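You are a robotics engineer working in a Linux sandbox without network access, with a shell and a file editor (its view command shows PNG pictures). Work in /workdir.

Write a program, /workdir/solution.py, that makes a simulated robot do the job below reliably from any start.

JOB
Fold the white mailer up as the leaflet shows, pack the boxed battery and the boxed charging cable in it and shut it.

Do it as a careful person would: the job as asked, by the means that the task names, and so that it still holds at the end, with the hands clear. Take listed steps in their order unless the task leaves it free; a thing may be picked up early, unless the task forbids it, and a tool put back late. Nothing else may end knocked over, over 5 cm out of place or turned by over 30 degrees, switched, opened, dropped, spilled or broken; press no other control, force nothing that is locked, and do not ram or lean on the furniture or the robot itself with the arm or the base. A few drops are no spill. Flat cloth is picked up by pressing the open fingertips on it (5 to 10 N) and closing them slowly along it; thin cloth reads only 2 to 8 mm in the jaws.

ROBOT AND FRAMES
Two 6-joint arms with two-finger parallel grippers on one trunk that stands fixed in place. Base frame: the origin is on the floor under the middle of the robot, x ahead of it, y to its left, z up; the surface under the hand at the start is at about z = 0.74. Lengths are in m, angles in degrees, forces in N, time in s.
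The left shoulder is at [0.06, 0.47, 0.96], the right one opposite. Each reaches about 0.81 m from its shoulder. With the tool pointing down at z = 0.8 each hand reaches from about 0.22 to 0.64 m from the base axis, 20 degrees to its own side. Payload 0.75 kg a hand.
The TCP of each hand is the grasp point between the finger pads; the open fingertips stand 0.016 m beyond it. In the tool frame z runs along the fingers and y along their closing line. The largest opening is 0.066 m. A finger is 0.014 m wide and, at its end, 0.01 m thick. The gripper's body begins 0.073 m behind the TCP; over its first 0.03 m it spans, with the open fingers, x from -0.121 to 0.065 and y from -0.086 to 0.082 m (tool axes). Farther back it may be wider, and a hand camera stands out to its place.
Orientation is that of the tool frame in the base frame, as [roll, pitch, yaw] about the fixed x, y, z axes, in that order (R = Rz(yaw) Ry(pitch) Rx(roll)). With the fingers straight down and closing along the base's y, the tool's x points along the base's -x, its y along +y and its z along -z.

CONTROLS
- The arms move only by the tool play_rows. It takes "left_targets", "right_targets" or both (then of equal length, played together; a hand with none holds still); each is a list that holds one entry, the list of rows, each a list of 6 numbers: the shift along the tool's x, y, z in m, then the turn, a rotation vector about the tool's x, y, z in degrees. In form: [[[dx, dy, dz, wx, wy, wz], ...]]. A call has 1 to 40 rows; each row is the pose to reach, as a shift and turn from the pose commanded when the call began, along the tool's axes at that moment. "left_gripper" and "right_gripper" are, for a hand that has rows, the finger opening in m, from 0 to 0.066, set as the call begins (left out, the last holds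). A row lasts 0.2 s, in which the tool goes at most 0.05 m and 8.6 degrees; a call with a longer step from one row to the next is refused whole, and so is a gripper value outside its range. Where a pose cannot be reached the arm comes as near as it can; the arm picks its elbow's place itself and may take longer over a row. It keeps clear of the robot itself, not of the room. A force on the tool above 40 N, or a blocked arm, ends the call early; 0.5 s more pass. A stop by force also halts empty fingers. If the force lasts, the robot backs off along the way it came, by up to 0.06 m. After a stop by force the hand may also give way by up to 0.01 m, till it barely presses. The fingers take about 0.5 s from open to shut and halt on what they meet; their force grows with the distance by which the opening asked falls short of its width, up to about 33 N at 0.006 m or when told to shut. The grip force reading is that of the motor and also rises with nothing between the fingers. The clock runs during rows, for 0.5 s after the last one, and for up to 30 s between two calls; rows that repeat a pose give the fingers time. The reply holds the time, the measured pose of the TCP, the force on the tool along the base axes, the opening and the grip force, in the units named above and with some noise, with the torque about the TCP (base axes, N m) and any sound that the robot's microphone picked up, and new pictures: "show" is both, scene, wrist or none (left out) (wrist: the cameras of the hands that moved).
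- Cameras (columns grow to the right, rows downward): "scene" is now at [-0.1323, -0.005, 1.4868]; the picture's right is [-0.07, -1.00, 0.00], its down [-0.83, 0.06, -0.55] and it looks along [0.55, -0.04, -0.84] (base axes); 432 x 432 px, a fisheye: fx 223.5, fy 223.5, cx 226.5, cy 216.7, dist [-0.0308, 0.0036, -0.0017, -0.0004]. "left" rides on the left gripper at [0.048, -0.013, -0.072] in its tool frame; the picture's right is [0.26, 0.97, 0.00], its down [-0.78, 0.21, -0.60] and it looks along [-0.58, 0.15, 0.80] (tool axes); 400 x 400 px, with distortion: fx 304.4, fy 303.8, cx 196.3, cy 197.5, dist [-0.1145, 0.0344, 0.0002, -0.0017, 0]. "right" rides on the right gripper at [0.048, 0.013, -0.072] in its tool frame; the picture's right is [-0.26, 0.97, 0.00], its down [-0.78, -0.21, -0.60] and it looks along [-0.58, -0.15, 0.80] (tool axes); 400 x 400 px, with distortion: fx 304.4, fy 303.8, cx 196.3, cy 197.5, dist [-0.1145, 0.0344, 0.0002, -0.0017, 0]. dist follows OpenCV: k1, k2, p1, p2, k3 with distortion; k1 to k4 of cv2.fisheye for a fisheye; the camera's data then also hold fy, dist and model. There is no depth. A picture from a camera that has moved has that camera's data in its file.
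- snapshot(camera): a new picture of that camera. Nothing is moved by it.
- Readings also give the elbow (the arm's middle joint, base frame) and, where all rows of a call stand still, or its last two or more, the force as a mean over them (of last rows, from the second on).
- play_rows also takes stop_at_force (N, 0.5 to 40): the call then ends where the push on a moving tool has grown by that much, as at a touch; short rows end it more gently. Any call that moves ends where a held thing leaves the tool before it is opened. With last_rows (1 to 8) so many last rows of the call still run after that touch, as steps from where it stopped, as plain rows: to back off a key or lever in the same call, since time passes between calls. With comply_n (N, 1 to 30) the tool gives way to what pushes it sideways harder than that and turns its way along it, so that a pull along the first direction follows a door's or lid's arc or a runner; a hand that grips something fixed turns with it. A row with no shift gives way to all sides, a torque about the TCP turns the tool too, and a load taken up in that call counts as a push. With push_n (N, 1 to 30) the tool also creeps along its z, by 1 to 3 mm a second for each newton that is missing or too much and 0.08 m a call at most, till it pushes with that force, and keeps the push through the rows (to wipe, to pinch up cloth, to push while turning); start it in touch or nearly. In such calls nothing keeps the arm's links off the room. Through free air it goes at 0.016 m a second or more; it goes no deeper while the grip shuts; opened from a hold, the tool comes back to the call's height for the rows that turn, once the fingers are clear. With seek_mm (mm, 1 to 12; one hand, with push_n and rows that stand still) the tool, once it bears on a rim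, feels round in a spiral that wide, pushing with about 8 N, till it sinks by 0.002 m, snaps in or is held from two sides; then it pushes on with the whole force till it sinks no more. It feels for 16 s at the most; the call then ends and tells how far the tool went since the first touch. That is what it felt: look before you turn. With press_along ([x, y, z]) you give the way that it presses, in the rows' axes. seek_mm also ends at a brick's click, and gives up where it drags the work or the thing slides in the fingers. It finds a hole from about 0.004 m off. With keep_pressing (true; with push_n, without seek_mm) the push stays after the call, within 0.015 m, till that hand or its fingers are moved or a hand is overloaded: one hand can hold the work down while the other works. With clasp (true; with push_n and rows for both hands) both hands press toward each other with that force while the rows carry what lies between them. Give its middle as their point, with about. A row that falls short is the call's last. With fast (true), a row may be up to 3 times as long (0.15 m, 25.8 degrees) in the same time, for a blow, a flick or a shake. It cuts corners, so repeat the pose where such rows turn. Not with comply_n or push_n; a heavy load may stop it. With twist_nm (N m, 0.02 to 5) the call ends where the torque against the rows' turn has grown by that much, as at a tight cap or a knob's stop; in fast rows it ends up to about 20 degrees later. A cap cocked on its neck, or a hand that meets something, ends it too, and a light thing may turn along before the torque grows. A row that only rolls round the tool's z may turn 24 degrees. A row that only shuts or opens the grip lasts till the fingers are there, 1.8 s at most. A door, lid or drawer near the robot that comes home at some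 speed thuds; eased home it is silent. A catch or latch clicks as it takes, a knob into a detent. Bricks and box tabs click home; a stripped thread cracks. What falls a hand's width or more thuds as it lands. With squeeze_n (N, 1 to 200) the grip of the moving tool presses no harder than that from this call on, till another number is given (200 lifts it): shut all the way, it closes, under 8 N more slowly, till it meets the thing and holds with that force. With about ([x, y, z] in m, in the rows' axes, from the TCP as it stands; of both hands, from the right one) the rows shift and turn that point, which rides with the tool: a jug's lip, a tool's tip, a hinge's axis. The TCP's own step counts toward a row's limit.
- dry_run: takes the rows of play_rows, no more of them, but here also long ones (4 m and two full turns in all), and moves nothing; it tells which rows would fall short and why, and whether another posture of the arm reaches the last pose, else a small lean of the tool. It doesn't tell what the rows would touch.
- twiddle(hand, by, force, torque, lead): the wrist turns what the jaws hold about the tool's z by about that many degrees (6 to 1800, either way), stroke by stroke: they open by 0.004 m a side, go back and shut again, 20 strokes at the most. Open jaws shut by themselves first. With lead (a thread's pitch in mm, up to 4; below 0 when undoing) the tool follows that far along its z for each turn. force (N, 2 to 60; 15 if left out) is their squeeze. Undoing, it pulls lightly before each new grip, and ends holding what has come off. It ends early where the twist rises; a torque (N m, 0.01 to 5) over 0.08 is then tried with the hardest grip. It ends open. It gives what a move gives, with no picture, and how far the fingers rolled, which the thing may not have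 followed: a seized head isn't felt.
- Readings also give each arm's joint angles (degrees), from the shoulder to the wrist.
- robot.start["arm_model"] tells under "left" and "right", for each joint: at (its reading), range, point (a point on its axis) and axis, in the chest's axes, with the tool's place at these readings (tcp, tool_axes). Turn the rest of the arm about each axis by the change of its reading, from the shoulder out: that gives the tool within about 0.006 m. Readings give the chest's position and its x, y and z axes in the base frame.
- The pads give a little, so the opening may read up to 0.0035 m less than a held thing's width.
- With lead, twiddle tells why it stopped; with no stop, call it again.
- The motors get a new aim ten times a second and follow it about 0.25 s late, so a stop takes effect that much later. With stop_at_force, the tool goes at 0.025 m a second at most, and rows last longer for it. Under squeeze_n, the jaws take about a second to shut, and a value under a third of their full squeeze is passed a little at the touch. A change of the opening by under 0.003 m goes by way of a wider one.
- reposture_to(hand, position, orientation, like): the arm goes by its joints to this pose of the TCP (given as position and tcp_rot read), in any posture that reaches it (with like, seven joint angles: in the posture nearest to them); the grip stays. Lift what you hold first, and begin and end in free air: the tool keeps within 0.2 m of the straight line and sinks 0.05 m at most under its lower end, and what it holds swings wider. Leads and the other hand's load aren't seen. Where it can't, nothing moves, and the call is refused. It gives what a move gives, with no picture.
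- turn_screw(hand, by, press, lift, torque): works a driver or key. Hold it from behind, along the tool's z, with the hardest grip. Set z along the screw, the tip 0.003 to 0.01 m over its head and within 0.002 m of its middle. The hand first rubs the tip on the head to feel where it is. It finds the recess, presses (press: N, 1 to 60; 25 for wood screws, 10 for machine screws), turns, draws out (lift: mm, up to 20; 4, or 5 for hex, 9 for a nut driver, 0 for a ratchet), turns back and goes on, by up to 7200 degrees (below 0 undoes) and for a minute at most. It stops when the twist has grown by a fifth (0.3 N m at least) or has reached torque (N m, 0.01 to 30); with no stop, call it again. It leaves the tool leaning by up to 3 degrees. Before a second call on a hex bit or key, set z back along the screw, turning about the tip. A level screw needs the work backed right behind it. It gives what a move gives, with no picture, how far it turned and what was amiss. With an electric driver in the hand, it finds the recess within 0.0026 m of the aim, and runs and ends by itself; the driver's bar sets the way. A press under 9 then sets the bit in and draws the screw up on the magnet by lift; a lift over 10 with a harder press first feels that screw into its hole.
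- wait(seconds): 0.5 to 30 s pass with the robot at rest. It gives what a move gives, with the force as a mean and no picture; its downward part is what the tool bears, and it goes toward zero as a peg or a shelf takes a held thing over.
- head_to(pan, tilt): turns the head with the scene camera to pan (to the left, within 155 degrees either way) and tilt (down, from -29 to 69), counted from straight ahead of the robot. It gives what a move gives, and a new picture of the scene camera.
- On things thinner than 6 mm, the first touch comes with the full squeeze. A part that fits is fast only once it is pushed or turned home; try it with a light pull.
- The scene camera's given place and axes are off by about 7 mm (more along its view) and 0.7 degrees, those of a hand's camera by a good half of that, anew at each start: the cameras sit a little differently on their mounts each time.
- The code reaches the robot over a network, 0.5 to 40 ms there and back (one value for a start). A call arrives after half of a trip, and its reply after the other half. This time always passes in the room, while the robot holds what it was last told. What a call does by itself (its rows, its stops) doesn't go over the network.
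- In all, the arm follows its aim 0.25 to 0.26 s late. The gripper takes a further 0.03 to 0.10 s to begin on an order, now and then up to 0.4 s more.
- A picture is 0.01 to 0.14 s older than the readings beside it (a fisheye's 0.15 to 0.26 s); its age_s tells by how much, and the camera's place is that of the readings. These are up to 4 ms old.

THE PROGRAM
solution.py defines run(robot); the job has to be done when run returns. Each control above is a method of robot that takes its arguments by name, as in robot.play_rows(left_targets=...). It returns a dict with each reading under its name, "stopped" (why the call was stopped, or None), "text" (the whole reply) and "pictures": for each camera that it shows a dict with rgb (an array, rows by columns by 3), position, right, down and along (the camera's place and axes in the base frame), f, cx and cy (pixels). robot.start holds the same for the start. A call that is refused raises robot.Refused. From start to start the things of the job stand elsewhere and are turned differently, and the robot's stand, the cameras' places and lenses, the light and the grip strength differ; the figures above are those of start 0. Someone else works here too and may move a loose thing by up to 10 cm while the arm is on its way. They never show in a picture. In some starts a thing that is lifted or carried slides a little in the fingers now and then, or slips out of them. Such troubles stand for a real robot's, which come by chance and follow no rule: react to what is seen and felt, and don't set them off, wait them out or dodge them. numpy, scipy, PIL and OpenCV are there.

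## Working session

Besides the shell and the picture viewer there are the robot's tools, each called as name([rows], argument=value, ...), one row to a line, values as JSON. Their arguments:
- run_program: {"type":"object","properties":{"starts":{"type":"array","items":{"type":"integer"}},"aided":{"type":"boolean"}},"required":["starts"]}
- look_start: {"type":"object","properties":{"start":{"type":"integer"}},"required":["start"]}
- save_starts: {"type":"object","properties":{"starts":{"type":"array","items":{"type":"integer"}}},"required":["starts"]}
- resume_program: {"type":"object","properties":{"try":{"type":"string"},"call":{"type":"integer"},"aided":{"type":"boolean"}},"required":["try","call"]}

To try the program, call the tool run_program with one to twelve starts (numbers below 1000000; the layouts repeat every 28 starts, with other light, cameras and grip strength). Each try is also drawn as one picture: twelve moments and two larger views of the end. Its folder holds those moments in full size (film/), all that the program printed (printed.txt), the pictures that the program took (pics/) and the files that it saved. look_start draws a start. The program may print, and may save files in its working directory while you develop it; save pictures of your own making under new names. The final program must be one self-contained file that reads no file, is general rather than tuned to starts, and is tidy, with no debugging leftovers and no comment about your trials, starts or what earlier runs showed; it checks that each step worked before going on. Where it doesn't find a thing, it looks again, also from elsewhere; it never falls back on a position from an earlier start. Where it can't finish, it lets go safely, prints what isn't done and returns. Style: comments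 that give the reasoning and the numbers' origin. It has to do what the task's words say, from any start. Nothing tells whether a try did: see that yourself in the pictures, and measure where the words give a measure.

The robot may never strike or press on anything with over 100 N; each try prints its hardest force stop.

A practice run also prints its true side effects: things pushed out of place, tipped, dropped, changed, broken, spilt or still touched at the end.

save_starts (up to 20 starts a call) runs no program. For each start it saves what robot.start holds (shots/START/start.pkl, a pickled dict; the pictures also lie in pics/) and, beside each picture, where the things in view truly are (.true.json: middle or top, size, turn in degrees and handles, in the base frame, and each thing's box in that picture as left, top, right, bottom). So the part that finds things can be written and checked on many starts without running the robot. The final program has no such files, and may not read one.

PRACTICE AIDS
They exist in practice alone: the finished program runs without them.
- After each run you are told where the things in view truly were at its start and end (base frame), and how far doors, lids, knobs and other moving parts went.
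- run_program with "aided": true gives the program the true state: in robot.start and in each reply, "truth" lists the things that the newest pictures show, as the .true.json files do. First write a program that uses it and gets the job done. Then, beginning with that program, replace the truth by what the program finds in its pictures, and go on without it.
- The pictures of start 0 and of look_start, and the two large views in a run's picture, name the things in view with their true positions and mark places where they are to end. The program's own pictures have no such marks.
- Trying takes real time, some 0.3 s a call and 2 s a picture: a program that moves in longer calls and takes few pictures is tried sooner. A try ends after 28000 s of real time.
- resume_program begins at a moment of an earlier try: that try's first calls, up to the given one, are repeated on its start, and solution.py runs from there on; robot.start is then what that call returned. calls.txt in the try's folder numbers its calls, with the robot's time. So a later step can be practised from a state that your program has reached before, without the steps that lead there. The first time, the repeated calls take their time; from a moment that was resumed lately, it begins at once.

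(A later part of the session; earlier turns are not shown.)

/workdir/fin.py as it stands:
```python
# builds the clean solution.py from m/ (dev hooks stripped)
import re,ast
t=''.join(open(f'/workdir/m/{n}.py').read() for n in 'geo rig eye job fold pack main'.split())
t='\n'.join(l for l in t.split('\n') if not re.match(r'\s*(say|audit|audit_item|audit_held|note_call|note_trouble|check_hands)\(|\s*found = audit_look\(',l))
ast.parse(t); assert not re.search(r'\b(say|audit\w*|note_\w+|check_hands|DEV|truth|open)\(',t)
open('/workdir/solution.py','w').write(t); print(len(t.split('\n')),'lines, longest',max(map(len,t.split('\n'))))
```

```bash
cd /workdir; cat m/fold.py
```

```text
# ---------------------------------------------------------------- laying out
def set_up(job):
    """Finds the flat mailer, calibrates the arms and the head's camera on it and chooses its working place."""
    for h in HANDS:
        job.rig.reposture(h, PARK[h])
    job.rig.call('head_to', pan=0, tilt=HEAD_TILT)
    job.sight()
    for _ in range(3):
        before = job.place
        place = calibrate(job)
        job.sight()
        # The calibration holds only if the blank lay still throughout.
        if place is not None and max(abs(job.place - before)) < 2.5:
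            job.scene_error, job.place = mailer_pose(place) @ inv(mailer_pose(job.place)), place
            # Both hands reach all folds with the floor's middle at x = 330 to 375, and folding draws it some 12 mm toward
            # the robot. The finger that lifts the front wall (its edge is at 112) needs 13 mm of table before it.
            job.home = np.array([np.clip(table_edge(job.scene()) + 125, 350, 362), 0, -90.])
            audit(job, f'set up, home {job.home} scene error {place - before}')
            return
    raise Failed('the hand cameras did not make out the flat mailer')


def dragging(job, h, goal):
    """The path of a fingertip that is pressed on the blank on its way to the goal, at the spot with the most room."""
    def path(x, y, side, back):
        R = turn(Z * job.home[2]) @ tilt(h, side, back, 0)
        return [pose(apply(mailer_pose(p), [h * x, y, CARD + tip_reach(R, Z)]), R) for p in np.linspace(job.place, goal, 6)]

    def merit(poses):
        return min(job.room(h, T, 0) for T in poses[::5] + [shifted(poses[0], Z * 25)])
    paths = [path(*spot, *lean) for lean in ((18, 0), (26, -12), (34, -24))
             for spot in ((120, 85), (120, 0), (180, 0), (75, 85))]
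    return max(paths, key=lambda poses: min(merit(poses), 40) + min(joint_room(ik(h, T)) for T in poses).clip(max=9) * 10)


def square_up(job):
    """Slides the flat blank to its working place under two fingertips."""
    for attempt in range(8):
        clear_way(job)
        if all(abs(job.place - job.home) < [6, 8, 2.5]):
            return
        start = job.place
        # The fingertips grip the card hardly better than the table does, so a remainder is overshot.
        goal = start + (job.home - start) * (1.25 if attempt else 1)
        paths = {h: dragging(job, h, goal) for h in HANDS}
        for h in HANDS:
            job.travel(h, shifted(paths[h][0], Z * 25), 0)
        job.sight()
        # The fingers come down only if the blank still lies where it did before they set out.
        if max(abs(job.place - start)) < 12:
            job.rig.move({h: [shifted(paths[h][0], Z * z) for z in (8, 3, 0)] for h in HANDS}, step=8)
            job.rig.move({h: paths[h][0] for h in HANDS}, push={h: -5 * Z for h in HANDS}, rest=2)
            job.rig.move({h: paths[h][1:] for h in HANDS}, step=5)
            job.rig.move({h: [paths[h][-1], shifted(paths[h][-1], Z * 25)] for h in HANDS}, push={h: 0 * Z for h in HANDS})
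            job.place = goal
        job.park(*HANDS)
        job.sight()
        audit(job, 'dragged')
    raise Failed('the flat mailer would not slide')


# ---------------------------------------------------------------- folding
def keyed(knots, step=9):
    """Rows at even steps of the first column, interpolated between the knots."""
    knots = np.array(knots, float)
    return [knots[0]] + [k for a, b in zip(knots, knots[1:]) for k in np.linspace(a, b, int(abs(b[0] - a[0]) / step) + 2)[1:]]


def leading(R, p, direction, opening=0):
    """Pose that puts the outer edge of the finger that leads in this direction at p."""
    return pose(p - R[:, 1] * (10 + opening / 2) * np.sign(R[:, 1] @ direction), R)


def lifting(h, name, across, knots, sink=0):
    """Poses along an arc about a panel's hinge, `across` mm along that hinge, with a finger's outer edge leading. knots:
    angle, radius, the hand's three tilt angles."""
    _, hinge, away, _ = PANELS[name]
    return [leading(tilt(h, *lean), hinge + across * abs(np.cross(away, Z)) + radius * (away * cos(angle) + Z * sin(angle))
                    + CARD / 2 * (away * sin(angle) - Z * cos(angle)) - Z * sink, -away)
            for angle, radius, *lean in keyed(knots)]


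def catch_edge(job, h, name, across, length, lean, slant=0):
    """The fingertips are too blunt to get under flat card, but one that is pressed against its edge lifts it by friction.
    Puts the finger on the table before the edge of a panel of this length and leaves it pressing on that edge. Returns how
    far under the model's table the finger has to be aimed. slant: mm along the edge for each mm that it slides toward it."""
    def at(angle, radius, sink):
        return lifting(h, name, across + slant * max(radius + 2, 0), [(angle, length + radius, *lean)], sink)[0]
    job.approach(h, at(0, 8, 0), 0, Z * 15)
    # The edge is only 1.8 mm high, so the table is felt for: aimed 4 mm into it, the finger stops on it.
    job.move({h: at(0, 8, 4)}, step=5)
    sink = at(0, 8, 0)[2, 3] - job.where(h)[2, 3] + 1
    if sink < -6:
        raise Failed('something lies under the finger')
    # Aimed 7 mm past the edge, the soft arm presses a few newtons. A first short lift leaves the crease a little open, so
    # that the edge meets the finger well above its very tip the second time.
    job.move({h: [at(0, radius, sink) for radius in (8, -2, -7)]}, step=3)
    job.move({h: [at(a, -7, sink) for a in (11, 22, 33, 44)]}, step=6, rest=3)
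    audit(job, f'pass1 {name} sink {sink:.1f}', h)
    job.move({h: [at(36, 8, sink), at(18, 9, sink)] + [at(0, radius, sink - 1) for radius in (7, -2, -6)]}, step=6)
    return sink - 1


def pinching(folds, name, x, y, pitch, flip):
    """Pose of a hand that holds a panel at this point of the flat blank, its fingers lying in the panel's plane. pitch: 0
    from the panel's side, 90 from its far end; flip: which finger is on the inside."""
    z = -np.array([np.sign(x) * cos(pitch), sin(pitch), 0])
    return frames(folds)[name] @ pose([x, y, CARD / 2], np.c_[np.cross(Z * flip, z), Z * flip, z])


def pinch(job, h, T, opening, squeeze=200):
    """Shuts the fingers on a panel and tells whether they hold it."""
    job.approach(h, T, opening, -T[:3, 2] * 45)
    job.move({h: T}, step=7)
    job.rig.grip({h: 0}, squeeze_n=squeeze)
    audit(job, f'pinch w{job.rig.width(h):.1f}', -h)
    # Empty jaws read up to 0.2 mm, jaws with card 0.6 mm or more.
    if job.rig.width(h) < 0.4:
        unpinch(job, h)
        return False
    return True


def unpinch(job, h):
    job.rig.grip({h: 26}, squeeze_n=200)
    job.let_go(h, -job.aim(h)[:3, 2] * 45)


def swept(name, angles):
    """Guesses for Job.look: one panel at each of these angles."""
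    return [{name: a} for a in angles]


def raise_front(job):
    """The right hand holds the floor down while a left finger lifts the front wall and bends it over to 150 degrees."""
    h, angles = LEFT, swept('front', range(1, 100, 5))
    job.look(h, angles)
    job.hold(RIGHT, 57, 44, (25, 15, 211), 56)
    for _ in range(4):
        job.look(h, angles)
        if job.folds['front'] > 72:
            # The hinge's stop at 150 degrees allows no more than this at rest.
            job.folds['front'] = min(job.folds['front'], 86)
            return raise_back_ear(job)
        sink = catch_edge(job, h, 'front', -45, 58, (4, 24, 0))
        up = [(0, 50, 4, 24, 0), (45, 50, 10, 10, 0), (75, 44, 15, -4, 3)]
        over = [up[-1], (110, 44, 22, -2, 3), (152, 46, 29, 2, 3)]
        job.move({h: lifting(h, 'front', -45, up, sink)}, step=5, rest=0)
        job.move({h: lifting(h, 'front', -45, over)}, step=6)
        job.rig.wait(6)
        audit(job, 'front peak', h)
        job.move({h: lifting(h, 'front', -45, over[:0:-1] + [(62, 48, 15, -4, 3)])}, step=8)
        # The ears have met the flat side flaps on the way and stay bent back a little.
        job.folds.update({'front': 86, ('front ear', LEFT): -9, ('front ear', RIGHT): -9})
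        job.let_go(h, np.array([0, -10, 40]))
    raise Failed('the front wall would not come up')


def raise_back_ear(job):
    """The back wall has no free edge, as the lid hangs on it. So its ear is bent up to 62 degrees, to serve as a handle."""
    h, ear = LEFT, ('back ear', LEFT)
    for _ in range(4):
        job.look(h, swept(ear, range(1, 90, 5)))
        if job.folds[ear] > 48:
            return job.let_go(RIGHT)
        sink = catch_edge(job, h, ear, 76, 48.6, (-5, -8, 95))
        up = [(0, 41, -5, -8, 95), (45, 41, 3, -5, 100), (75, 35, 12, -3, 105), (112, 36, 24, -1, 110)]
        job.move({h: lifting(h, ear, 76, up, sink)}, step=4.5)
        job.rig.wait(5)
        job.move({h: lifting(h, ear, 76, [up[-1], (40, 40, 20, -1, 110)], sink)}, step=8)
        job.folds[ear] = 62
        job.let_go(h, np.array([-20, 0, 40]))
    raise Failed('an ear of the back wall would not come up')


def raise_back(job):
    """The right hand holds the side flap down while the left one takes the back wall by its ear and bends it over."""
    h, ear = LEFT, ('back ear', LEFT)

    def path(*knots):
        return [pinching({'back': wall, ear: angle}, ear, -88.4 - 28, 53.6 + 46, pitch, -1)
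                for wall, angle, pitch in keyed(knots, 7)]
    # Wall angle, ear angle and pitch of the fingers. The ear is turned outward as the wall comes over, which keeps the hand
    # off the card. It is aimed 13 degrees past the hinge's stop, since ear and grip give way.
    over = [(70, 28, 41), (105, -40, 40), (163, -70, 29)]
    for _ in range(4):
        job.look(h, swept('back', range(1, 100, 4)))
        if job.folds['back'] > 78:
            return
        job.hold(RIGHT, 180, 0, (24, 0, 0), WIDEST, 17)
        wall = job.folds['back']
        start = (wall, job.folds[ear], np.interp(wall, (0, 70), (23, 41)))
        if pinch(job, h, path(start)[0], 26, 15):
            job.move({h: path(start, *(knot for knot in over if knot[0] > wall))}, step=5)
            job.rig.wait(6)
            audit(job, 'back peak', RIGHT)
            job.move({h: path(*over[:0:-1], (93, 10, 41))}, step=5)
            job.folds.update({'back': 87, ear: -12, ('back ear', RIGHT): -9})
            unpinch(job, h)
        job.let_go(RIGHT)
        job.park(RIGHT)
    raise Failed('the back wall would not come up')


def front_grip(h, x, lean):
    """Pose of a hand that holds the upright front wall 20 mm deep."""
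    return pose([h * x, -53.6, 38], tilt(h, lean, 0, 0))


def hold_front(job, h, x=52, lean=30):
    """Takes the front wall where it leans and sets it upright. Held so, it is the stop that the side wall closes on."""
    T = front_grip(h, x, lean)
    for _ in range(3):
        if pinch(job, h, shifted(T, -Y * 46 * cos(job.folds['front'])), 30):
            job.move({h: T}, step=2)
            job.rig.steady(h)
            job.folds['front'] = 89
            return
        job.look(h)
    raise Failed('the fingers missed the front wall')


def bring_home(job):
    """Puts the mailer back in its working place if it has crept or been moved out of the hands' reach. It is taken by the
    front wall or, once the bent tuck flap hangs over that, by a side wall."""
    def merit(option):
        (h, T), cloud = option, job.cloud()
        return min(job.room(h, job.world(T), 30, cloud[cloud[:, 2] > TABLE + 65]), job.room(h, mailer_pose(job.home) @ T, 30),
                   10 * job.rig.arm[h].spare(job.world(shifted(T, -T[:3, 2] * 45))))
    off = job.place - job.home
    # Once the wings are folded, the hands have more room toward the robot.
    slack = [35, 24, 11] if job.folds['wing', RIGHT] > 60 and off[0] < 0 else [15, 20, 9]
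    if np.linalg.norm(off / slack) < 1 or job.folds['lid'] > 30:
        return
    if job.folds['front'] < 60:
        return square_up(job)
    clear_way(job)
    if job.folds['tuck'] < 20:
        grips = [(h, x, lean) for h in HANDS for x, lean in ((52, 30), (52, 12), (24, 6))]
        h, x, lean = max(grips, key=lambda grip: merit((grip[0], front_grip(*grip))))
        hold_front(job, h, x, lean)
    else:
        h, T = max(((h, pose([h * 88.3, -32, 44], tilt(h, 0, back, 90))) for h in HANDS for back in (-37, -41, -45)), key=merit)
        if merit((h, T)) < 0 or not pinch(job, h, T, 30):
            job.look(h)
            raise Failed('a side wall could not be taken')
    job.rig.move({h: [mailer_pose(place) @ job.aim(h) for place in np.linspace(job.place, job.home, 6)]}, step=5)
    job.place = job.home
    unpinch(job, h)
    job.park(h)


def overfold(job, h, name, path, peak, way_in, way_out):
    """Pushes a panel past its place, holds it there till the crease has set and lets it come back. path gives the pushing
    hand's pose at each angle."""
    start = min(job.folds[name] - 18, -22)
    job.approach(h, path(start), 0, way_in)
    job.move({h: [path(a) for a, in keyed([[start], [peak]], 10)]}, step=7)
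    job.rig.wait(5)
    audit(job, f'peak {name}', h, -h)
    job.move({h: [path(a) for a, in keyed([[peak], [66]], 10)]}, step=10, rest=0)
    job.move({h: shifted(job.aim(h), way_out)})
    job.folds[name] = 88


def fold_ears(job, h):
    """Folds both ears of one side in. They have to rest at 80 degrees or more, or they block the side wall."""
    # Where on the ear to push, the hand's tilt at the start and at the end, and the angle to aim at.
    for wall, sign, along, up, first, last, peak in (('back', 1, 35, 33, (52, -14, 155), (52, -19, 153), 160),
                                                     ('front', -1, 36, 27, (39, -1, 65), (44, -1, 66), 154)):
        ear = (wall + ' ear', h)

        def path(a):
            R = tilt(h, *np.add(first, np.subtract(last, first) * max(a, 0) / 147))
            folds = {wall: np.interp(a, (0, 90), (job.folds[wall], 92)), ear: a}
            return pushing(folds, ear, h * (88.4 + along), sign * (53.6 + up), R)
        overfold(job, h, ear, path, peak, np.array([h * 15, 0, 20]), np.array([h * 25, 0, 25]))


def side(h, outer, top, inner):
    """The fold angles of one side flap."""
    return {('outer', h): outer, ('top', h): top, ('inner', h): inner}


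def polar(h, angle, radius, y):
    """A point on an arc about the side wall's hinge."""
    return np.array([h * (90.7 + radius * cos(angle)), y, CARD / 2 + radius * sin(angle)])


def raise_side(job, h):
    """Lifts the side flap by its end, gets the finger under it and sweeps it past upright. It comes back to about 50
    degrees."""
    def sweep(*knots):
        return [leading(tilt(h, *lean), polar(h, a, r, -8), -h * X) for a, r, *lean in keyed(knots)[1:]]
    end = ('inner', h)
    # Sliding straight in, the table's friction would bend the soft arm downward and wedge the finger. By the joints'
    # stiffness that effect vanishes at 35 degrees to the straight way.
    sink = catch_edge(job, h, end, -8, 56.4, (-8, -8, 90), slant=0.7)
    up = [(0, 50, -8, -8, 90), (25, 50, 4, -4, 90), (45, 47, 19, 0, 90), (62, 39, 32, 0, 90)]
    job.move({h: lifting(h, end, -8, up, sink)}, step=5)
    job.move({h: sweep((23, 88, 32, 0, 90), (60, 88, 36, 0, 88), (108, 88, 44, -4, 82))}, step=8)
    job.rig.wait(4)
    audit(job, 'side peak', h)
    job.move({h: sweep((108, 88, 44, -4, 82), (54, 92, 34, 0, 88), (42, 122, 30, 0, 90))}, step=12)
    job.folds.update(side(h, 49, 6, 14))


def nudge_back(job, h):
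    """Sets the back wall upright by a push on the lid's wing. If it leans out, its ears stand too high for the side wall to
    roll over them."""
    def path(*angles):
        return [pushing({'back': a}, ('wing', h), h * 114, 185, tilt(h, 35, 8, 175)) for a, in keyed(np.c_[list(angles)], 4)]
    job.approach(h, path(72)[0], 0, np.array([h * 15, 5, 10]))
    job.move({h: path(72, 97)}, step=6, rest=3)
    job.move({h: path(97, 76)}, step=8)
    job.folds['back'] = 88


def astride(h, x, z, lean=0, opening=0):
    """Pose of a hand over the side wall with its outer finger's inside at x. The locked wall's middle is at x = 88."""
    return pose([h * (x - opening / 2 * cos(lean)), -4, z + opening / 2 * sin(lean)], tilt(h, lean, -3, -90))


def roll_in(job, h):
    """Rolls the inner wall over the ears. Left to itself the flap would bend at the wrong one of the top's two creases."""
    def lead(x, z, lean, opening=0):
        return leading(tilt(h, lean, -3, -90), np.array([h * x, -4, z]), -h * X, opening)

    def arc(opening, *knots):
        return [leading(tilt(h, lean, -3, -90), polar(h, a, r, -4), -h * X, opening) for a, r, lean in keyed(knots)]

    def push(inward, down):
        return {h: mailer_pose(job.place)[:3, :3] @ [-h * inward, 0, -down]}
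    wide = 42
    # The shut fingers stand the flap up against the held front wall.
    job.approach(h, lead(170, 40, 14), 0, np.array([h * 8, 0, 30]))
    job.move({h: lead(170, 40, 14)}, rest=0)
    job.move({h: arc(0, (30, 74, 14), (60, 70, 15), (94, 68, 8))}, step=6)
    # A stroke inward and down, within 10 mm of the upper crease, bends that crease, and holding it for 4 s sets it.
    job.move({h: lead(82, 66, 0)}, step=2, push=push(5, 4), rest=4)
    job.move({h: lead(79, 61, -8)}, step=2, push=push(4, 8), rest=4)
    job.move({h: lead(79, 60, -8)}, step=2, push=push(2, 10), rest=22)
    audit(job, 'stroke', h)
    job.move({h: lead(79, 61, -5)}, push=push(0, 0))
    job.move({h: [lead(95, 75, 0), lead(120, 105, 10)]}, step=6)
    # The open hand brings the wall up again, its inner finger leading the inner wall's end over the ears, and comes down
    # astride of both walls.
    job.move({h: lead(122, 88, 19, wide)}, grip={h: wide}, step=8, rest=2)
    job.move({h: arc(wide, (66, 76, 19), (80, 69, 19), (115, 66, 19))}, step=5)
    job.move({h: [astride(h, 91, 40, 15, wide), astride(h, 91, 19, 3, wide)]}, step=3, push=push(2, 0))
    audit(job, 'astride', h)


def seat(job, h):
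    """Pinches the rolled-over wall and strokes it down till its two tabs have clicked into the floor."""
    rig = job.rig
    # The full grip lays the inner wall flat; under a light one the fingers slide and only draw it down. Further rounds take
    # it higher up, for a longer stroke.
    for top, squeeze in ((18, 3), (26, 5), (26, 8), (26, 3)):
        job.move({h: astride(h, 88, top)}, step=4, push={h: 0 * Z})
        rig.grip({h: 0}, squeeze_n=200)
        audit(job, f'shut w{rig.width(h):.1f}', h)
        rig.grip({h: 0}, rest=6, squeeze_n=squeeze)
        job.move({h: astride(h, 88, 14)}, push={h: -4 * Z}, step=1, rest=3)
        rig.grip({h: 24}, squeeze_n=200)
        if rig.clicks >= 2:
            break
    job.move({h: [astride(h, 88, 20), astride(h, 88, 110)]}, push={h: 0 * Z})
    job.folds.update(side(h, 90, 90, 90))


def fold_side(job, h):
    """Ears in, side wall up, inner wall rolled over and locked. A look before each part tells which one is due."""
    states = [side(h, 90, 90, 90)] + [side(h, outer, top, inner) for outer in (0, 15, 30, 40, 50, 60)
                                      for top, inner in ((0, 0), (5, 15), (5, 35), (55, 15), (55, 35), (55, 60))]
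    hold_front(job, -h)
    for _ in range(5):
        job.look(h, states)
        outer = job.folds['outer', h]
        # An unlocked wall may stand upright too, so both tabs must have been heard as well.
        if outer > 80 and job.rig.clicks >= 2:
            job.rig.clicks = 0
            job.folds.update({(name, h): 90 for name in ('outer', 'top', 'inner', 'front ear', 'back ear')})
            unpinch(job, -h)
            job.park(-h)
            job.look(h)
            return
        if outer < 30:
            fold_ears(job, h)
            raise_side(job, h)
        elif outer < 80:
            if job.folds['outer', -h] < 80:
                nudge_back(job, h)
            roll_in(job, h)
            seat(job, h)
        else:
            job.approach(h, astride(h, 88, 50), 24, Z * 40)
            seat(job, h)
    raise Failed(f'the {NAME[h]} side wall would not lock')


# ---------------------------------------------------------------- shutting
def tuck_grip(job, h, lid, tuck):
    """Pose of a hand that holds the tuck flap from its end, 29 mm deep."""
    return pinching({'back': job.folds['back'], 'lid': lid, 'tuck': tuck}, 'tuck', h * 35, 215.5 + 24, 71, h)


def hold_tuck(job, h):
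    """Takes the tuck flap where it was seen or else, as it shows poorly against the leaflet, where a bent one rests."""
    for tuck in (job.folds['tuck'], 28, 55):
        if pinch(job, h, tuck_grip(job, h, job.folds['lid'], tuck), 50):
            job.folds['tuck'] = tuck
            return
        job.look(h)
    raise Failed('the fingers missed the tuck flap')


def fold_wing(job, h):
    """One hand holds the open lid by its tuck flap while the other bends the wing so far that it stays inside the walls."""
    wing = ('wing', h)

    def path(a):
        R = tilt(h, *np.add((48, 20, 178), np.array((12, -35, -7)) * max(a, 0) / 160))
        return pushing({'back': job.folds['back'], wing: a}, wing, h * (82.3 + 36), 111.6 + 60, R)
    for _ in range(4):
        job.park(h)
        job.look(-h, swept(wing, range(1, 100, 10)))
        if job.folds[wing] > 70:
            return
        hold_tuck(job, -h)
        job.rig.steady(-h)
        overfold(job, h, wing, path, 162, np.array([h * 30, 5, 15]), np.array([h * 25, 0, 10]))
        job.folds[wing] = 94
        unpinch(job, -h)
    raise Failed(f'the {NAME[h]} wing would not stay folded')


def back_up(job):
    """Sets the left fingertips against the back wall, so that the light mailer can neither slide nor tip backward."""
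    T = pushing({'back': job.folds['back'] + 1}, 'back', -47, 53.6 + 45, tilt(LEFT, 56, 24, 180))
    if gap(job.aim(LEFT), T)[0] > 15:
        job.approach(LEFT, T, 0, np.array([-18, 16, 12]))
    job.move({LEFT: T}, step=4, push={LEFT: 0 * Z})
    job.rig.steady(LEFT)


def bend_tuck(job):
    """Creases the tuck flap to rest at 58 degrees. That makes it yield before the lid does when the lid is shut, yet leaves
    it the spring with which it holds on to the front wall."""
    h = RIGHT

    def path(*knots):
        return [tuck_grip(job, h, lid, tuck) for tuck, lid in keyed(knots, 6)]
    for _ in range(3):
        back_up(job)
        job.look(h)
        hold_tuck(job, h)
        job.rig.press(h, -2 * Z)
        job.move({h: path((job.folds['tuck'], 0), (100, 0))}, step=7)
        job.rig.wait(5)
        audit(job, f'tuck peak w{job.rig.width(h):.1f}', h, -h)
        held = job.rig.width(h) > 0.4
        # It is let go with the lid where that rests; a lid that sprang after the fingers would be caught by them.
        job.move({h: path((100, 0), (60, max(job.folds['lid'], 0)))}, step=7, push={h: 0 * Z})
        job.folds['tuck'] = 55
        unpinch(job, h)
        if held:
            return
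    raise Failed('the tuck flap slid out of the fingers')


def lid_hand(lean):
    """Orientation of the hand that shuts the lid, its closing line toward the front and the way from a fingertip's lower edge
    to its middle. It works at x = -25: beside the front wall's notch and nearly opposite the left hand."""
    R = turn(X * -lean) @ tilt(RIGHT, 20, 0, 180)
    return R, R[:, 1] * np.sign(-R[1, 1]), 7 * R[:, 0] * np.sign(R[2, 0])


def lower_lid(job, wide):
    """The tuck flap clears the front wall only if it is bent by 100 degrees or more when the lid passes 65. So the open jaws
    go astride of the crease between the two, the front finger bending the flap while the hand draws the lid down."""
    def on_tuck(lid, tuck, lean):
        (R, forward, up), edge = lid_hand(lean), 10 * (lid + tuck + lean < 90)
        p = on_panel({'back': 86, 'lid': lid + 4, 'tuck': tuck}, 'tuck', -25, 215.5 + 30 + edge)[0]
        return pose(p - forward * (wide / 2 + edge) + up, R)
    # Progress, the lid's angle from upright (the back wall rests 4 degrees short of that), tuck angle and the hand's lean.
    knots = [(0, -3, 32, -10), (20, -3, 52, -8), (55, 5, 85, 0), (83, 30, 95, 0), (107, 47, 110, 0), (131, 66, 112, -18)]
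    start = job.folds['lid'] - 3 if job.folds['lid'] > 12 else -3
    path = [on_tuck(max(lid, start), tuck, lean) for _, lid, tuck, lean in keyed(knots, 6)]
    job.approach(RIGHT, path[0], wide, Z * 8)
    job.move({RIGHT: path}, step=5.5)
    audit(job, 'lid 66', RIGHT)


def press_lid(job, wide):
    """The rear finger presses the lid home until the front one rests on the rim, and holds it there for the crease to set."""
    def on_lid(lid, lean):
        R, forward, up = lid_hand(lean)
        return pose(on_panel({'back': 86, 'lid': lid + 4}, 'lid', -25, 215.5 - 40)[0] + forward * wide / 2 + up, R)
    path = [on_lid(*knot) for knot in keyed([(66, -18), (76, -2), (90, -2)], 3)]
    if gap(job.aim(RIGHT), path[0])[0] > 60:
        job.approach(RIGHT, path[0], wide)
    job.move({RIGHT: path}, step=4)
    job.rig.press(RIGHT, -5 * Z)
    job.rig.wait(8)
    audit(job, 'pressed', RIGHT)
    job.let_go(RIGHT, Z * 60)
    job.folds.update({'lid': 94, 'tuck': 86})


def open_lid(job):
    """Stands the lid up again after its tuck flap has come down outside the front wall. The flap then sticks out about level,
    where it can be taken from the side."""
    def path(first, last):
        return [pinching({**job.folds, 'lid': lid, 'tuck': 38}, 'tuck', 58, 215.5 + 30, 8, -1)
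                for lid, in keyed([[first], [last]], 6)]
    if pinch(job, RIGHT, path(job.folds['lid'], 0)[0], 44):
        job.rig.press(RIGHT, -3 * Z)
        job.move({RIGHT: path(job.folds['lid'], -12)}, step=6)
        job.rig.wait(5)
        audit(job, 'reopened', RIGHT)
        job.move({RIGHT: path(-12, 6)}, step=6, push={RIGHT: 0 * Z})
        job.folds.update({'lid': 6, 'tuck': 38})
        unpinch(job, RIGHT)


def shut_lid(job):
    """Shuts the lid. It stays down only with the tuck flap inside; otherwise it springs back to 58 degrees."""
    states = [{'lid': lid, 'tuck': tuck} for lid in range(1, 96, 6) for tuck in (32, 55, 70, 85)]
    # With this opening the rear finger just meets the lid when the front one has bent the flap far enough.
    wide, creased = 43, True
    for _ in range(8):
        job.look(RIGHT, states)
        if job.folds['lid'] + job.folds['back'] > 173:
            return job.let_go(LEFT, np.array([-18, 16, 12]))
        back_up(job)
        job.look(RIGHT)
        if job.folds['lid'] > 68:
            press_lid(job, wide)
        elif job.folds['lid'] > 25:
            open_lid(job)
            creased = False
        elif not creased:
            bend_tuck(job)
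            creased = True
        else:
            lower_lid(job, wide)
            press_lid(job, wide)
    raise Failed('the lid did not stay shut')
```

```bash
cd /workdir; rm -rf m_082; cp -r m m_082; python3 fin.py; wc solution.py; sed -n 1,330p solution.py
```

```text
1930 lines, longest 129
 1929 13229 93451 solution.py
"""Folds the white mailer, packs the boxed battery and the boxed cable in it and shuts it.

Lengths are in mm, angles in degrees, forces in N. The pose of a hand is that of the middle between its fingertips.
The mailer's frame lies on the table under the middle of its floor: x to the right, y toward the lid, z up. Its place is
(x, y, yaw) in the base frame. A fold angle is 0 in the flat blank and 90 in the finished box.

Three things shape the program:
- The fingertips lie several mm from where they are read, so both arms are first calibrated on the flat blank. From then on
  a model of the mailer is fitted to a hand camera's picture before and after each fold.
- A crease gives way elastically for about 12 degrees and keeps 0.585 of the angle at which it is held for 6 s. So a panel
  that has to stand at a right angle is bent to 150 degrees and held there.
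- A crease needs 2 N at the wall's edge, but the mailer weighs only 0.45 N. So one hand holds it while the other folds.

The hands' leans were chosen in the model below for the most room to the card, the other hand and the joint limits.
"""
import re
from collections import namedtuple

import cv2
import numpy as np
from scipy.optimize import least_squares
from scipy.sparse.csgraph import dijkstra
from scipy.spatial import ConvexHull
from scipy.spatial.transform import Rotation

# A hand's number is also the sign of x on its side of the mailer.
LEFT, RIGHT = -1, 1
HANDS = (LEFT, RIGHT)
NAME = {LEFT: 'left', RIGHT: 'right'}
# The height of the work surface, as the robot's description gives it.
TABLE = 740.0
X, Y, Z = np.eye(3)


def sin(a):
    return np.sin(np.radians(a))


def cos(a):
    return np.cos(np.radians(a))


def unit(v):
    return np.asarray(v, float) / np.linalg.norm(v)


def turn(vector):
    """Rotation matrix of a rotation vector in degrees."""
    return cv2.Rodrigues(np.radians(np.asarray(vector, float)))[0]


def turn_of(R):
    return np.degrees(Rotation.from_matrix(R).as_rotvec())


def pose(p=(0, 0, 0), R=np.eye(3)):
    T = np.eye(4)
    T[:3, :3], T[:3, 3] = R, p
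    return T


def inv(T):
    return pose(-T[:3, :3].T @ T[:3, 3], T[:3, :3].T)


def apply(T, P):
    return np.asarray(P, float) @ T[:3, :3].T + T[:3, 3]


def twist(x):
    """The pose of six numbers: a shift and a rotation vector."""
    return pose(x[:3], turn(x[3:]))


def between(A, B, t):
    return pose(A[:3, 3] + (B[:3, 3] - A[:3, 3]) * t, A[:3, :3] @ turn(turn_of(A[:3, :3].T @ B[:3, :3]) * t))


def gap(A, B):
    """Distance and angle between two poses."""
    c = (np.trace(A[:3, :3].T @ B[:3, :3]) - 1) / 2
    return np.linalg.norm(A[:3, 3] - B[:3, 3]), np.degrees(np.arccos(np.clip(c, -1, 1)))


def shifted(T, d):
    return pose(T[:3, 3] + d, T[:3, :3])


def wrap(a, period=360):
    return (a + period / 2) % period - period / 2


# ---------------------------------------------------------------- arms
# The links' lengths are those of robot.start['arm_model']. The hand is counted from the wrist to the fingertips, which
# stand 16 mm beyond the robot's TCP.
UPPER_ARM, FOREARM, HAND, TCP = np.array([60., 0, 300]), 300., 216., pose([0, 0, -16])
DOWN = np.diag([-1., 1, -1])


def shoulder(h):
    return np.array([60., -470 * h, 960])


def fk(h, q):
    """The pose of hand h at the joint angles q."""
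    R = turn(Z * h * q[0]) @ turn(Y * q[1])
    elbow = shoulder(h) + R @ UPPER_ARM
    R = R @ turn(Y * q[2])
    wrist = elbow + R[:, 2] * FOREARM
    R = R @ turn(Z * h * q[3]) @ turn(Y * q[4]) @ turn(Z * h * q[5])
    return pose(wrist + R[:, 2] * HAND, R)


def ik(h, T):
    """The joint angles for a pose, with the elbow up and the wrist not flipped. The last three axes meet in the wrist, so
    the first three joints place it and the others turn the hand."""
    w = T[:3, 3] - T[:3, 2] * HAND - shoulder(h)
    upper, kink = np.linalg.norm(UPPER_ARM), np.arctan2(UPPER_ARM[0], UPPER_ARM[2])
    bend = np.arccos(np.clip((w @ w - upper ** 2 - FOREARM ** 2) / (2 * upper * FOREARM), -1, 1))
    waist = np.degrees(np.arctan2(w[1], w[0]))
    lift = np.degrees(np.arctan2(np.hypot(w[0], w[1]), w[2]) - kink
                      - np.arctan2(FOREARM * np.sin(bend), upper + FOREARM * np.cos(bend)))
    elbow = np.degrees(bend + kink)
    M = (turn(Z * waist) @ turn(Y * (lift + elbow))).T @ T[:3, :3]
    roll, pitch, spin = np.degrees([np.arctan2(M[1, 2], M[0, 2]), np.arccos(np.clip(M[2, 2], -1, 1)),
                                    np.arctan2(M[2, 1], -M[2, 0])])
    return np.array([h * waist, lift, elbow, h * roll, pitch, h * spin])


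def joint_room(q):
    """Degrees left to the nearest of the joints' ranges (less a margin), to the stretched elbow and to the straight wrist.
    The robot gives up its commanded pose at a row that it can't reach, so no such row may be sent."""
    return min(68 - q[1], q[2] - 18, 165 - q[2], 165 - abs(q[3]), q[4] - 12, 123 - q[4], 172 - abs(q[5]))


def tilt(h, side, back, spin):
    """Orientation of hand h in the mailer's frame, the left one being the right one's mirror image.
    Upright, its bulky camera housing points to azimuth spin (0: own side, 90: lid); then the
    hand leans by `side` degrees to its own side and by `back` degrees toward the lid."""
    return turn([-back, h * side, 0]) @ turn(Z * (spin if h == RIGHT else 180 - spin)) @ DOWN


class Solid:
    """A convex part of the gripper."""

    def __init__(self, corners):
        self.corners = np.array(corners, float)
        self.planes = np.unique(ConvexHull(self.corners).equations.round(6), axis=0)

    @classmethod
    def block(cls, xs, ys, depths):
        return cls([(x, y, -d) for x in xs for y in ys for d in depths])

    def distance(self, P):
        """Distances of points from the solid; they come out somewhat short near its edges, which is the safe side."""
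        return (P @ self.planes[:, :3].T + self.planes[:, 3]).max(1)


def finger_solid(sections):
    """sections: depth behind the tip, half width and thickness there."""
    return Solid([(s * half, y, -depth) for depth, half, thick in sections for s in (-1, 1) for y in (0, thick)])


# The fingertip (14 by 10 mm) and the front of the body (89 mm behind the tips, x from -121 to 65, y within 86) are as the
# robot's description gives them; the taper and the body's division are measured in pictures. The body is the finger rail,
# the camera housing, the small camera and the wrist.
FINGERTIP = Solid.block((-7, 7), (0, 10), (0, 20))
FINGER = finger_solid([(20, 12, 10), (64, 28, 29), (86, 28, 38)])
BODY = [Solid.block((-30, 30), (-84, 84), (88, 119)),
        Solid.block((-121, 0), (-23, 23), (97, 152)),
        Solid.block((0, 65), (-27, 27), (77, 110)),
        Solid.block((-33, 33), (-40, 40), (119, 240))]


def hand_distance(T, opening, P):
    """Distances of the points P from the fingertips, the rest of the fingers and the body of a hand at T."""
    L = apply(inv(T), P)
    F = np.c_[L[:, 0], abs(L[:, 1]) - opening / 2, L[:, 2]]
    return FINGERTIP.distance(F), FINGER.distance(F), np.min([b.distance(L) for b in BODY], 0)


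def solid_points(solid):
    c = solid.corners
    pairs = [(a, b) for i, a in enumerate(c) for b in c[:i]]
    return np.unique(np.round([a + (b - a) * t for a, b in pairs for t in (0, .25, .5, .75, 1)]), axis=0)


FINGER_POINTS = np.r_[FINGERTIP.corners, solid_points(FINGER)[::3], FINGER.corners]
BODY_POINTS = np.concatenate([solid_points(b) for b in BODY])


def hand_points(T, opening):
    """Points on the fingers and on the body of a hand at T."""
    F = FINGER_POINTS + Y * opening / 2
    return apply(T, np.r_[F, F * [1, -1, 1]]), apply(T, BODY_POINTS)


# ---------------------------------------------------------------- mailer
# The card's thickness and all outlines are measured on the flat blank, in the mailer's frame. Floor: 181.4 by 107.2. Walls:
# 58 high. Each side flap is an outer wall, a 4.8 mm top and an inner wall with two tabs that lock into the floor. The ears
# of the front and back walls get trapped between the two.
CARD, WALL = 1.8, 58 + 1.8


def mirrored(half):
    return half + [(-x, y) for x, y in half[::-1]]


def make_panels():
    """name: (parent, point on the hinge, direction away from the hinge, outline in the flat blank)"""
    panels = {
        'floor': (None, (0, 0), (0, 1), mirrored([(90.7, -53.6), (90.7, 53.6)])),
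        'front': ('floor', (0, -53.6), (0, -1),
                  mirrored([(4, -101.4), (9.5, -106), (11, -111.6), (88.4, -111.6), (88.4, -53.6)])),
        'back': ('floor', (0, 53.6), (0, 1), mirrored([(88.4, 53.6), (88.4, 111.6)])),
        'lid': ('back', (0, 111.6), (0, 1), mirrored([(82.3, 111.6), (82.3, 215.5)])),
        'tuck': ('lid', (0, 215.5), (0, 1),
                 mirrored([(79.3, 215.5), (79.3, 248.5), (77.8, 256), (73.5, 262.7), (67, 267), (59.3, 268.5)]))}
    ear = [(88.4, 55.6), (137, 58.5), (137, 94.8), (112.5, 108.8), (88.4, 110.3)]
    for s in HANDS:
        for name, parent, x0, outline in (
                ('front ear', 'front', 88.4, [(x, -y) for x, y in ear]),
                ('back ear', 'back', 88.4, ear),
                ('wing', 'lid', 82.3, [(82.3, 113), (100, 119.5), (108, 126), (117, 136.5), (131.3, 158),
                                       (131.3, 195), (82.3, 212.5)]),
                ('outer', 'floor', 90.7, [(90.7, -54.8), (148.8, -54.8), (148.8, 54.8), (90.7, 54.8)]),
                ('top', ('outer', s), 148.8, [(148.8, -51.8), (153.6, -51.8), (153.6, 51.8), (148.8, 51.8)]),
                ('inner', ('top', s), 153.6, [(x, y) for y, x in mirrored(
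                    [(51.8, 153.6), (48.8, 210), (38, 210), (38, 211.5), (19, 211.5), (19, 210)])])):
            panels[name, s] = (parent, (s * x0, 0), (s, 0), [(s * x, y) for x, y in outline])
    return {name: (parent, np.r_[at, CARD / 2], np.r_[away, 0.], np.array([(x, y, CARD / 2) for x, y in outline]))
            for name, (parent, at, away, outline) in panels.items()}


def spread(outline, step):
    """Points along an outline and on a grid inside it."""
    rim = [a + (b - a) * t for a, b in zip(outline, np.roll(outline, -1, 0))
           for t in np.linspace(0, 1, int(np.linalg.norm(b - a) / step * 1.5) + 1, endpoint=False)]
    low, high = outline.min(0), outline.max(0)
    grid = [(x, y, low[2]) for x in np.arange(low[0] + step, high[0], step) for y in np.arange(low[1] + step, high[1], step)
            if cv2.pointPolygonTest(outline[:, :2].astype(np.float32), (x, y), False) > 0]
    return np.array(rim + grid)


PANELS = make_panels()
PANEL_POINTS = {name: spread(panel[3], 11) for name, panel in PANELS.items()}


def frames(folds):
    """Where each panel of the flat blank has gone at these fold angles, in the mailer's frame."""
    out = {}
    for name, (parent, at, away, _) in PANELS.items():
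        R = turn(np.cross(away, Z) * folds.get(name, 0))
        out[name] = out[parent] @ pose(at - R @ at, R) if parent else np.eye(4)
    return out


def mailer_pose(place):
    return pose([place[0], place[1], TABLE], turn(Z * place[2]))


def on_panel(folds, name, x, y):
    """A point of a panel's outside, given in the flat blank, and the panel's inward normal."""
    T = frames(folds)[name]
    return apply(T, [x, y, 0]), T[:3, 2]


def tip_reach(R, direction, opening=0):
    """How far the fingertips stand out from their middle in a direction."""
    d = R.T @ direction
    return 7 * abs(d[0]) + (10 + opening / 2) * abs(d[1])


def pushing(folds, name, x, y, R):
    """Pose in which the shut fingertips touch a panel's outside about this point."""
    p, n = on_panel(folds, name, x, y)
    return pose(p - n * tip_reach(R, n), R)


# ---------------------------------------------------------------- motion
class Failed(Exception):
    """A step did not work out."""


# The joints are springs. Their stiffness (N m per radian, turned into N mm per degree) is the motors' torque over the
# difference between commanded and read angle.
STIFFNESS = np.radians([80, 130, 220, 20, 50, 10]) * 1000
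# Parked hands are out of each other's way and leave the head's camera a free view of the work.
PARK = {h: pose([300, -400 * h, 985], DOWN) for h in HANDS}
WIDEST = 66


def droop(q):
    """How far each joint sags under the arm's weight and how far its friction holds it back, in degrees. The sag follows
    the levers of upper arm, forearm and hand; the friction grows with the load. The factors are a least-squares fit to the
    difference between commanded and read angles."""
    upper, fore = sin(q[1] + 11.3), sin(q[1] + q[2])
    hand = fore * cos(q[4]) + cos(q[1] + q[2]) * sin(q[4]) * cos(q[3])
    sag = np.array([0, 1.03 * upper + .8 * fore + .17 * hand, .37 * fore, -.48 * fore * sin(q[4]) * sin(q[3]), 0, 0])
    return sag, np.array([.15, .58, .33, .12, .26, .2]) + [0, .41, .3, .26, 0, 0] * abs(sag)


def jacobian(h, q):
    """The fingertips' way in mm per radian of each joint."""
    tip = fk(h, q)[:3, 3]
    return np.array([fk(h, q + 0.01 * e)[:3, 3] - tip for e in np.eye(6)]).T / np.radians(0.01)


class Arm:
    """What is asked of one arm. q: the joint readings aimed at; force: what the fingertips are to press with; command: the
    pose that the robot is told for that; lag: the side (-1 to 1) on which each joint's friction holds; zero, mount: the
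    errors of the joint readings and of the camera's seat."""

    def __init__(self, h):
        self.h = h
        self.zero, self.mount = np.zeros(6), np.zeros(6)
        self.opening = WIDEST

    def adopt(self, command, q):
        """Takes over a pose that the robot was sent to by other means than rows."""
        self.command, self.q, self.pulled, self.force = command, q, q, np.zeros(3)
        sag, friction = droop(q)
        self.lag = np.clip((ik(self.h, command) + sag - q) / friction, -1, 1)

    def aim(self):
        """The true pose that the hand is meant to have."""
        return fk(self.h, self.q + self.zero)

    def spare(self, T):
        return joint_room(ik(self.h, T) - self.zero)
```

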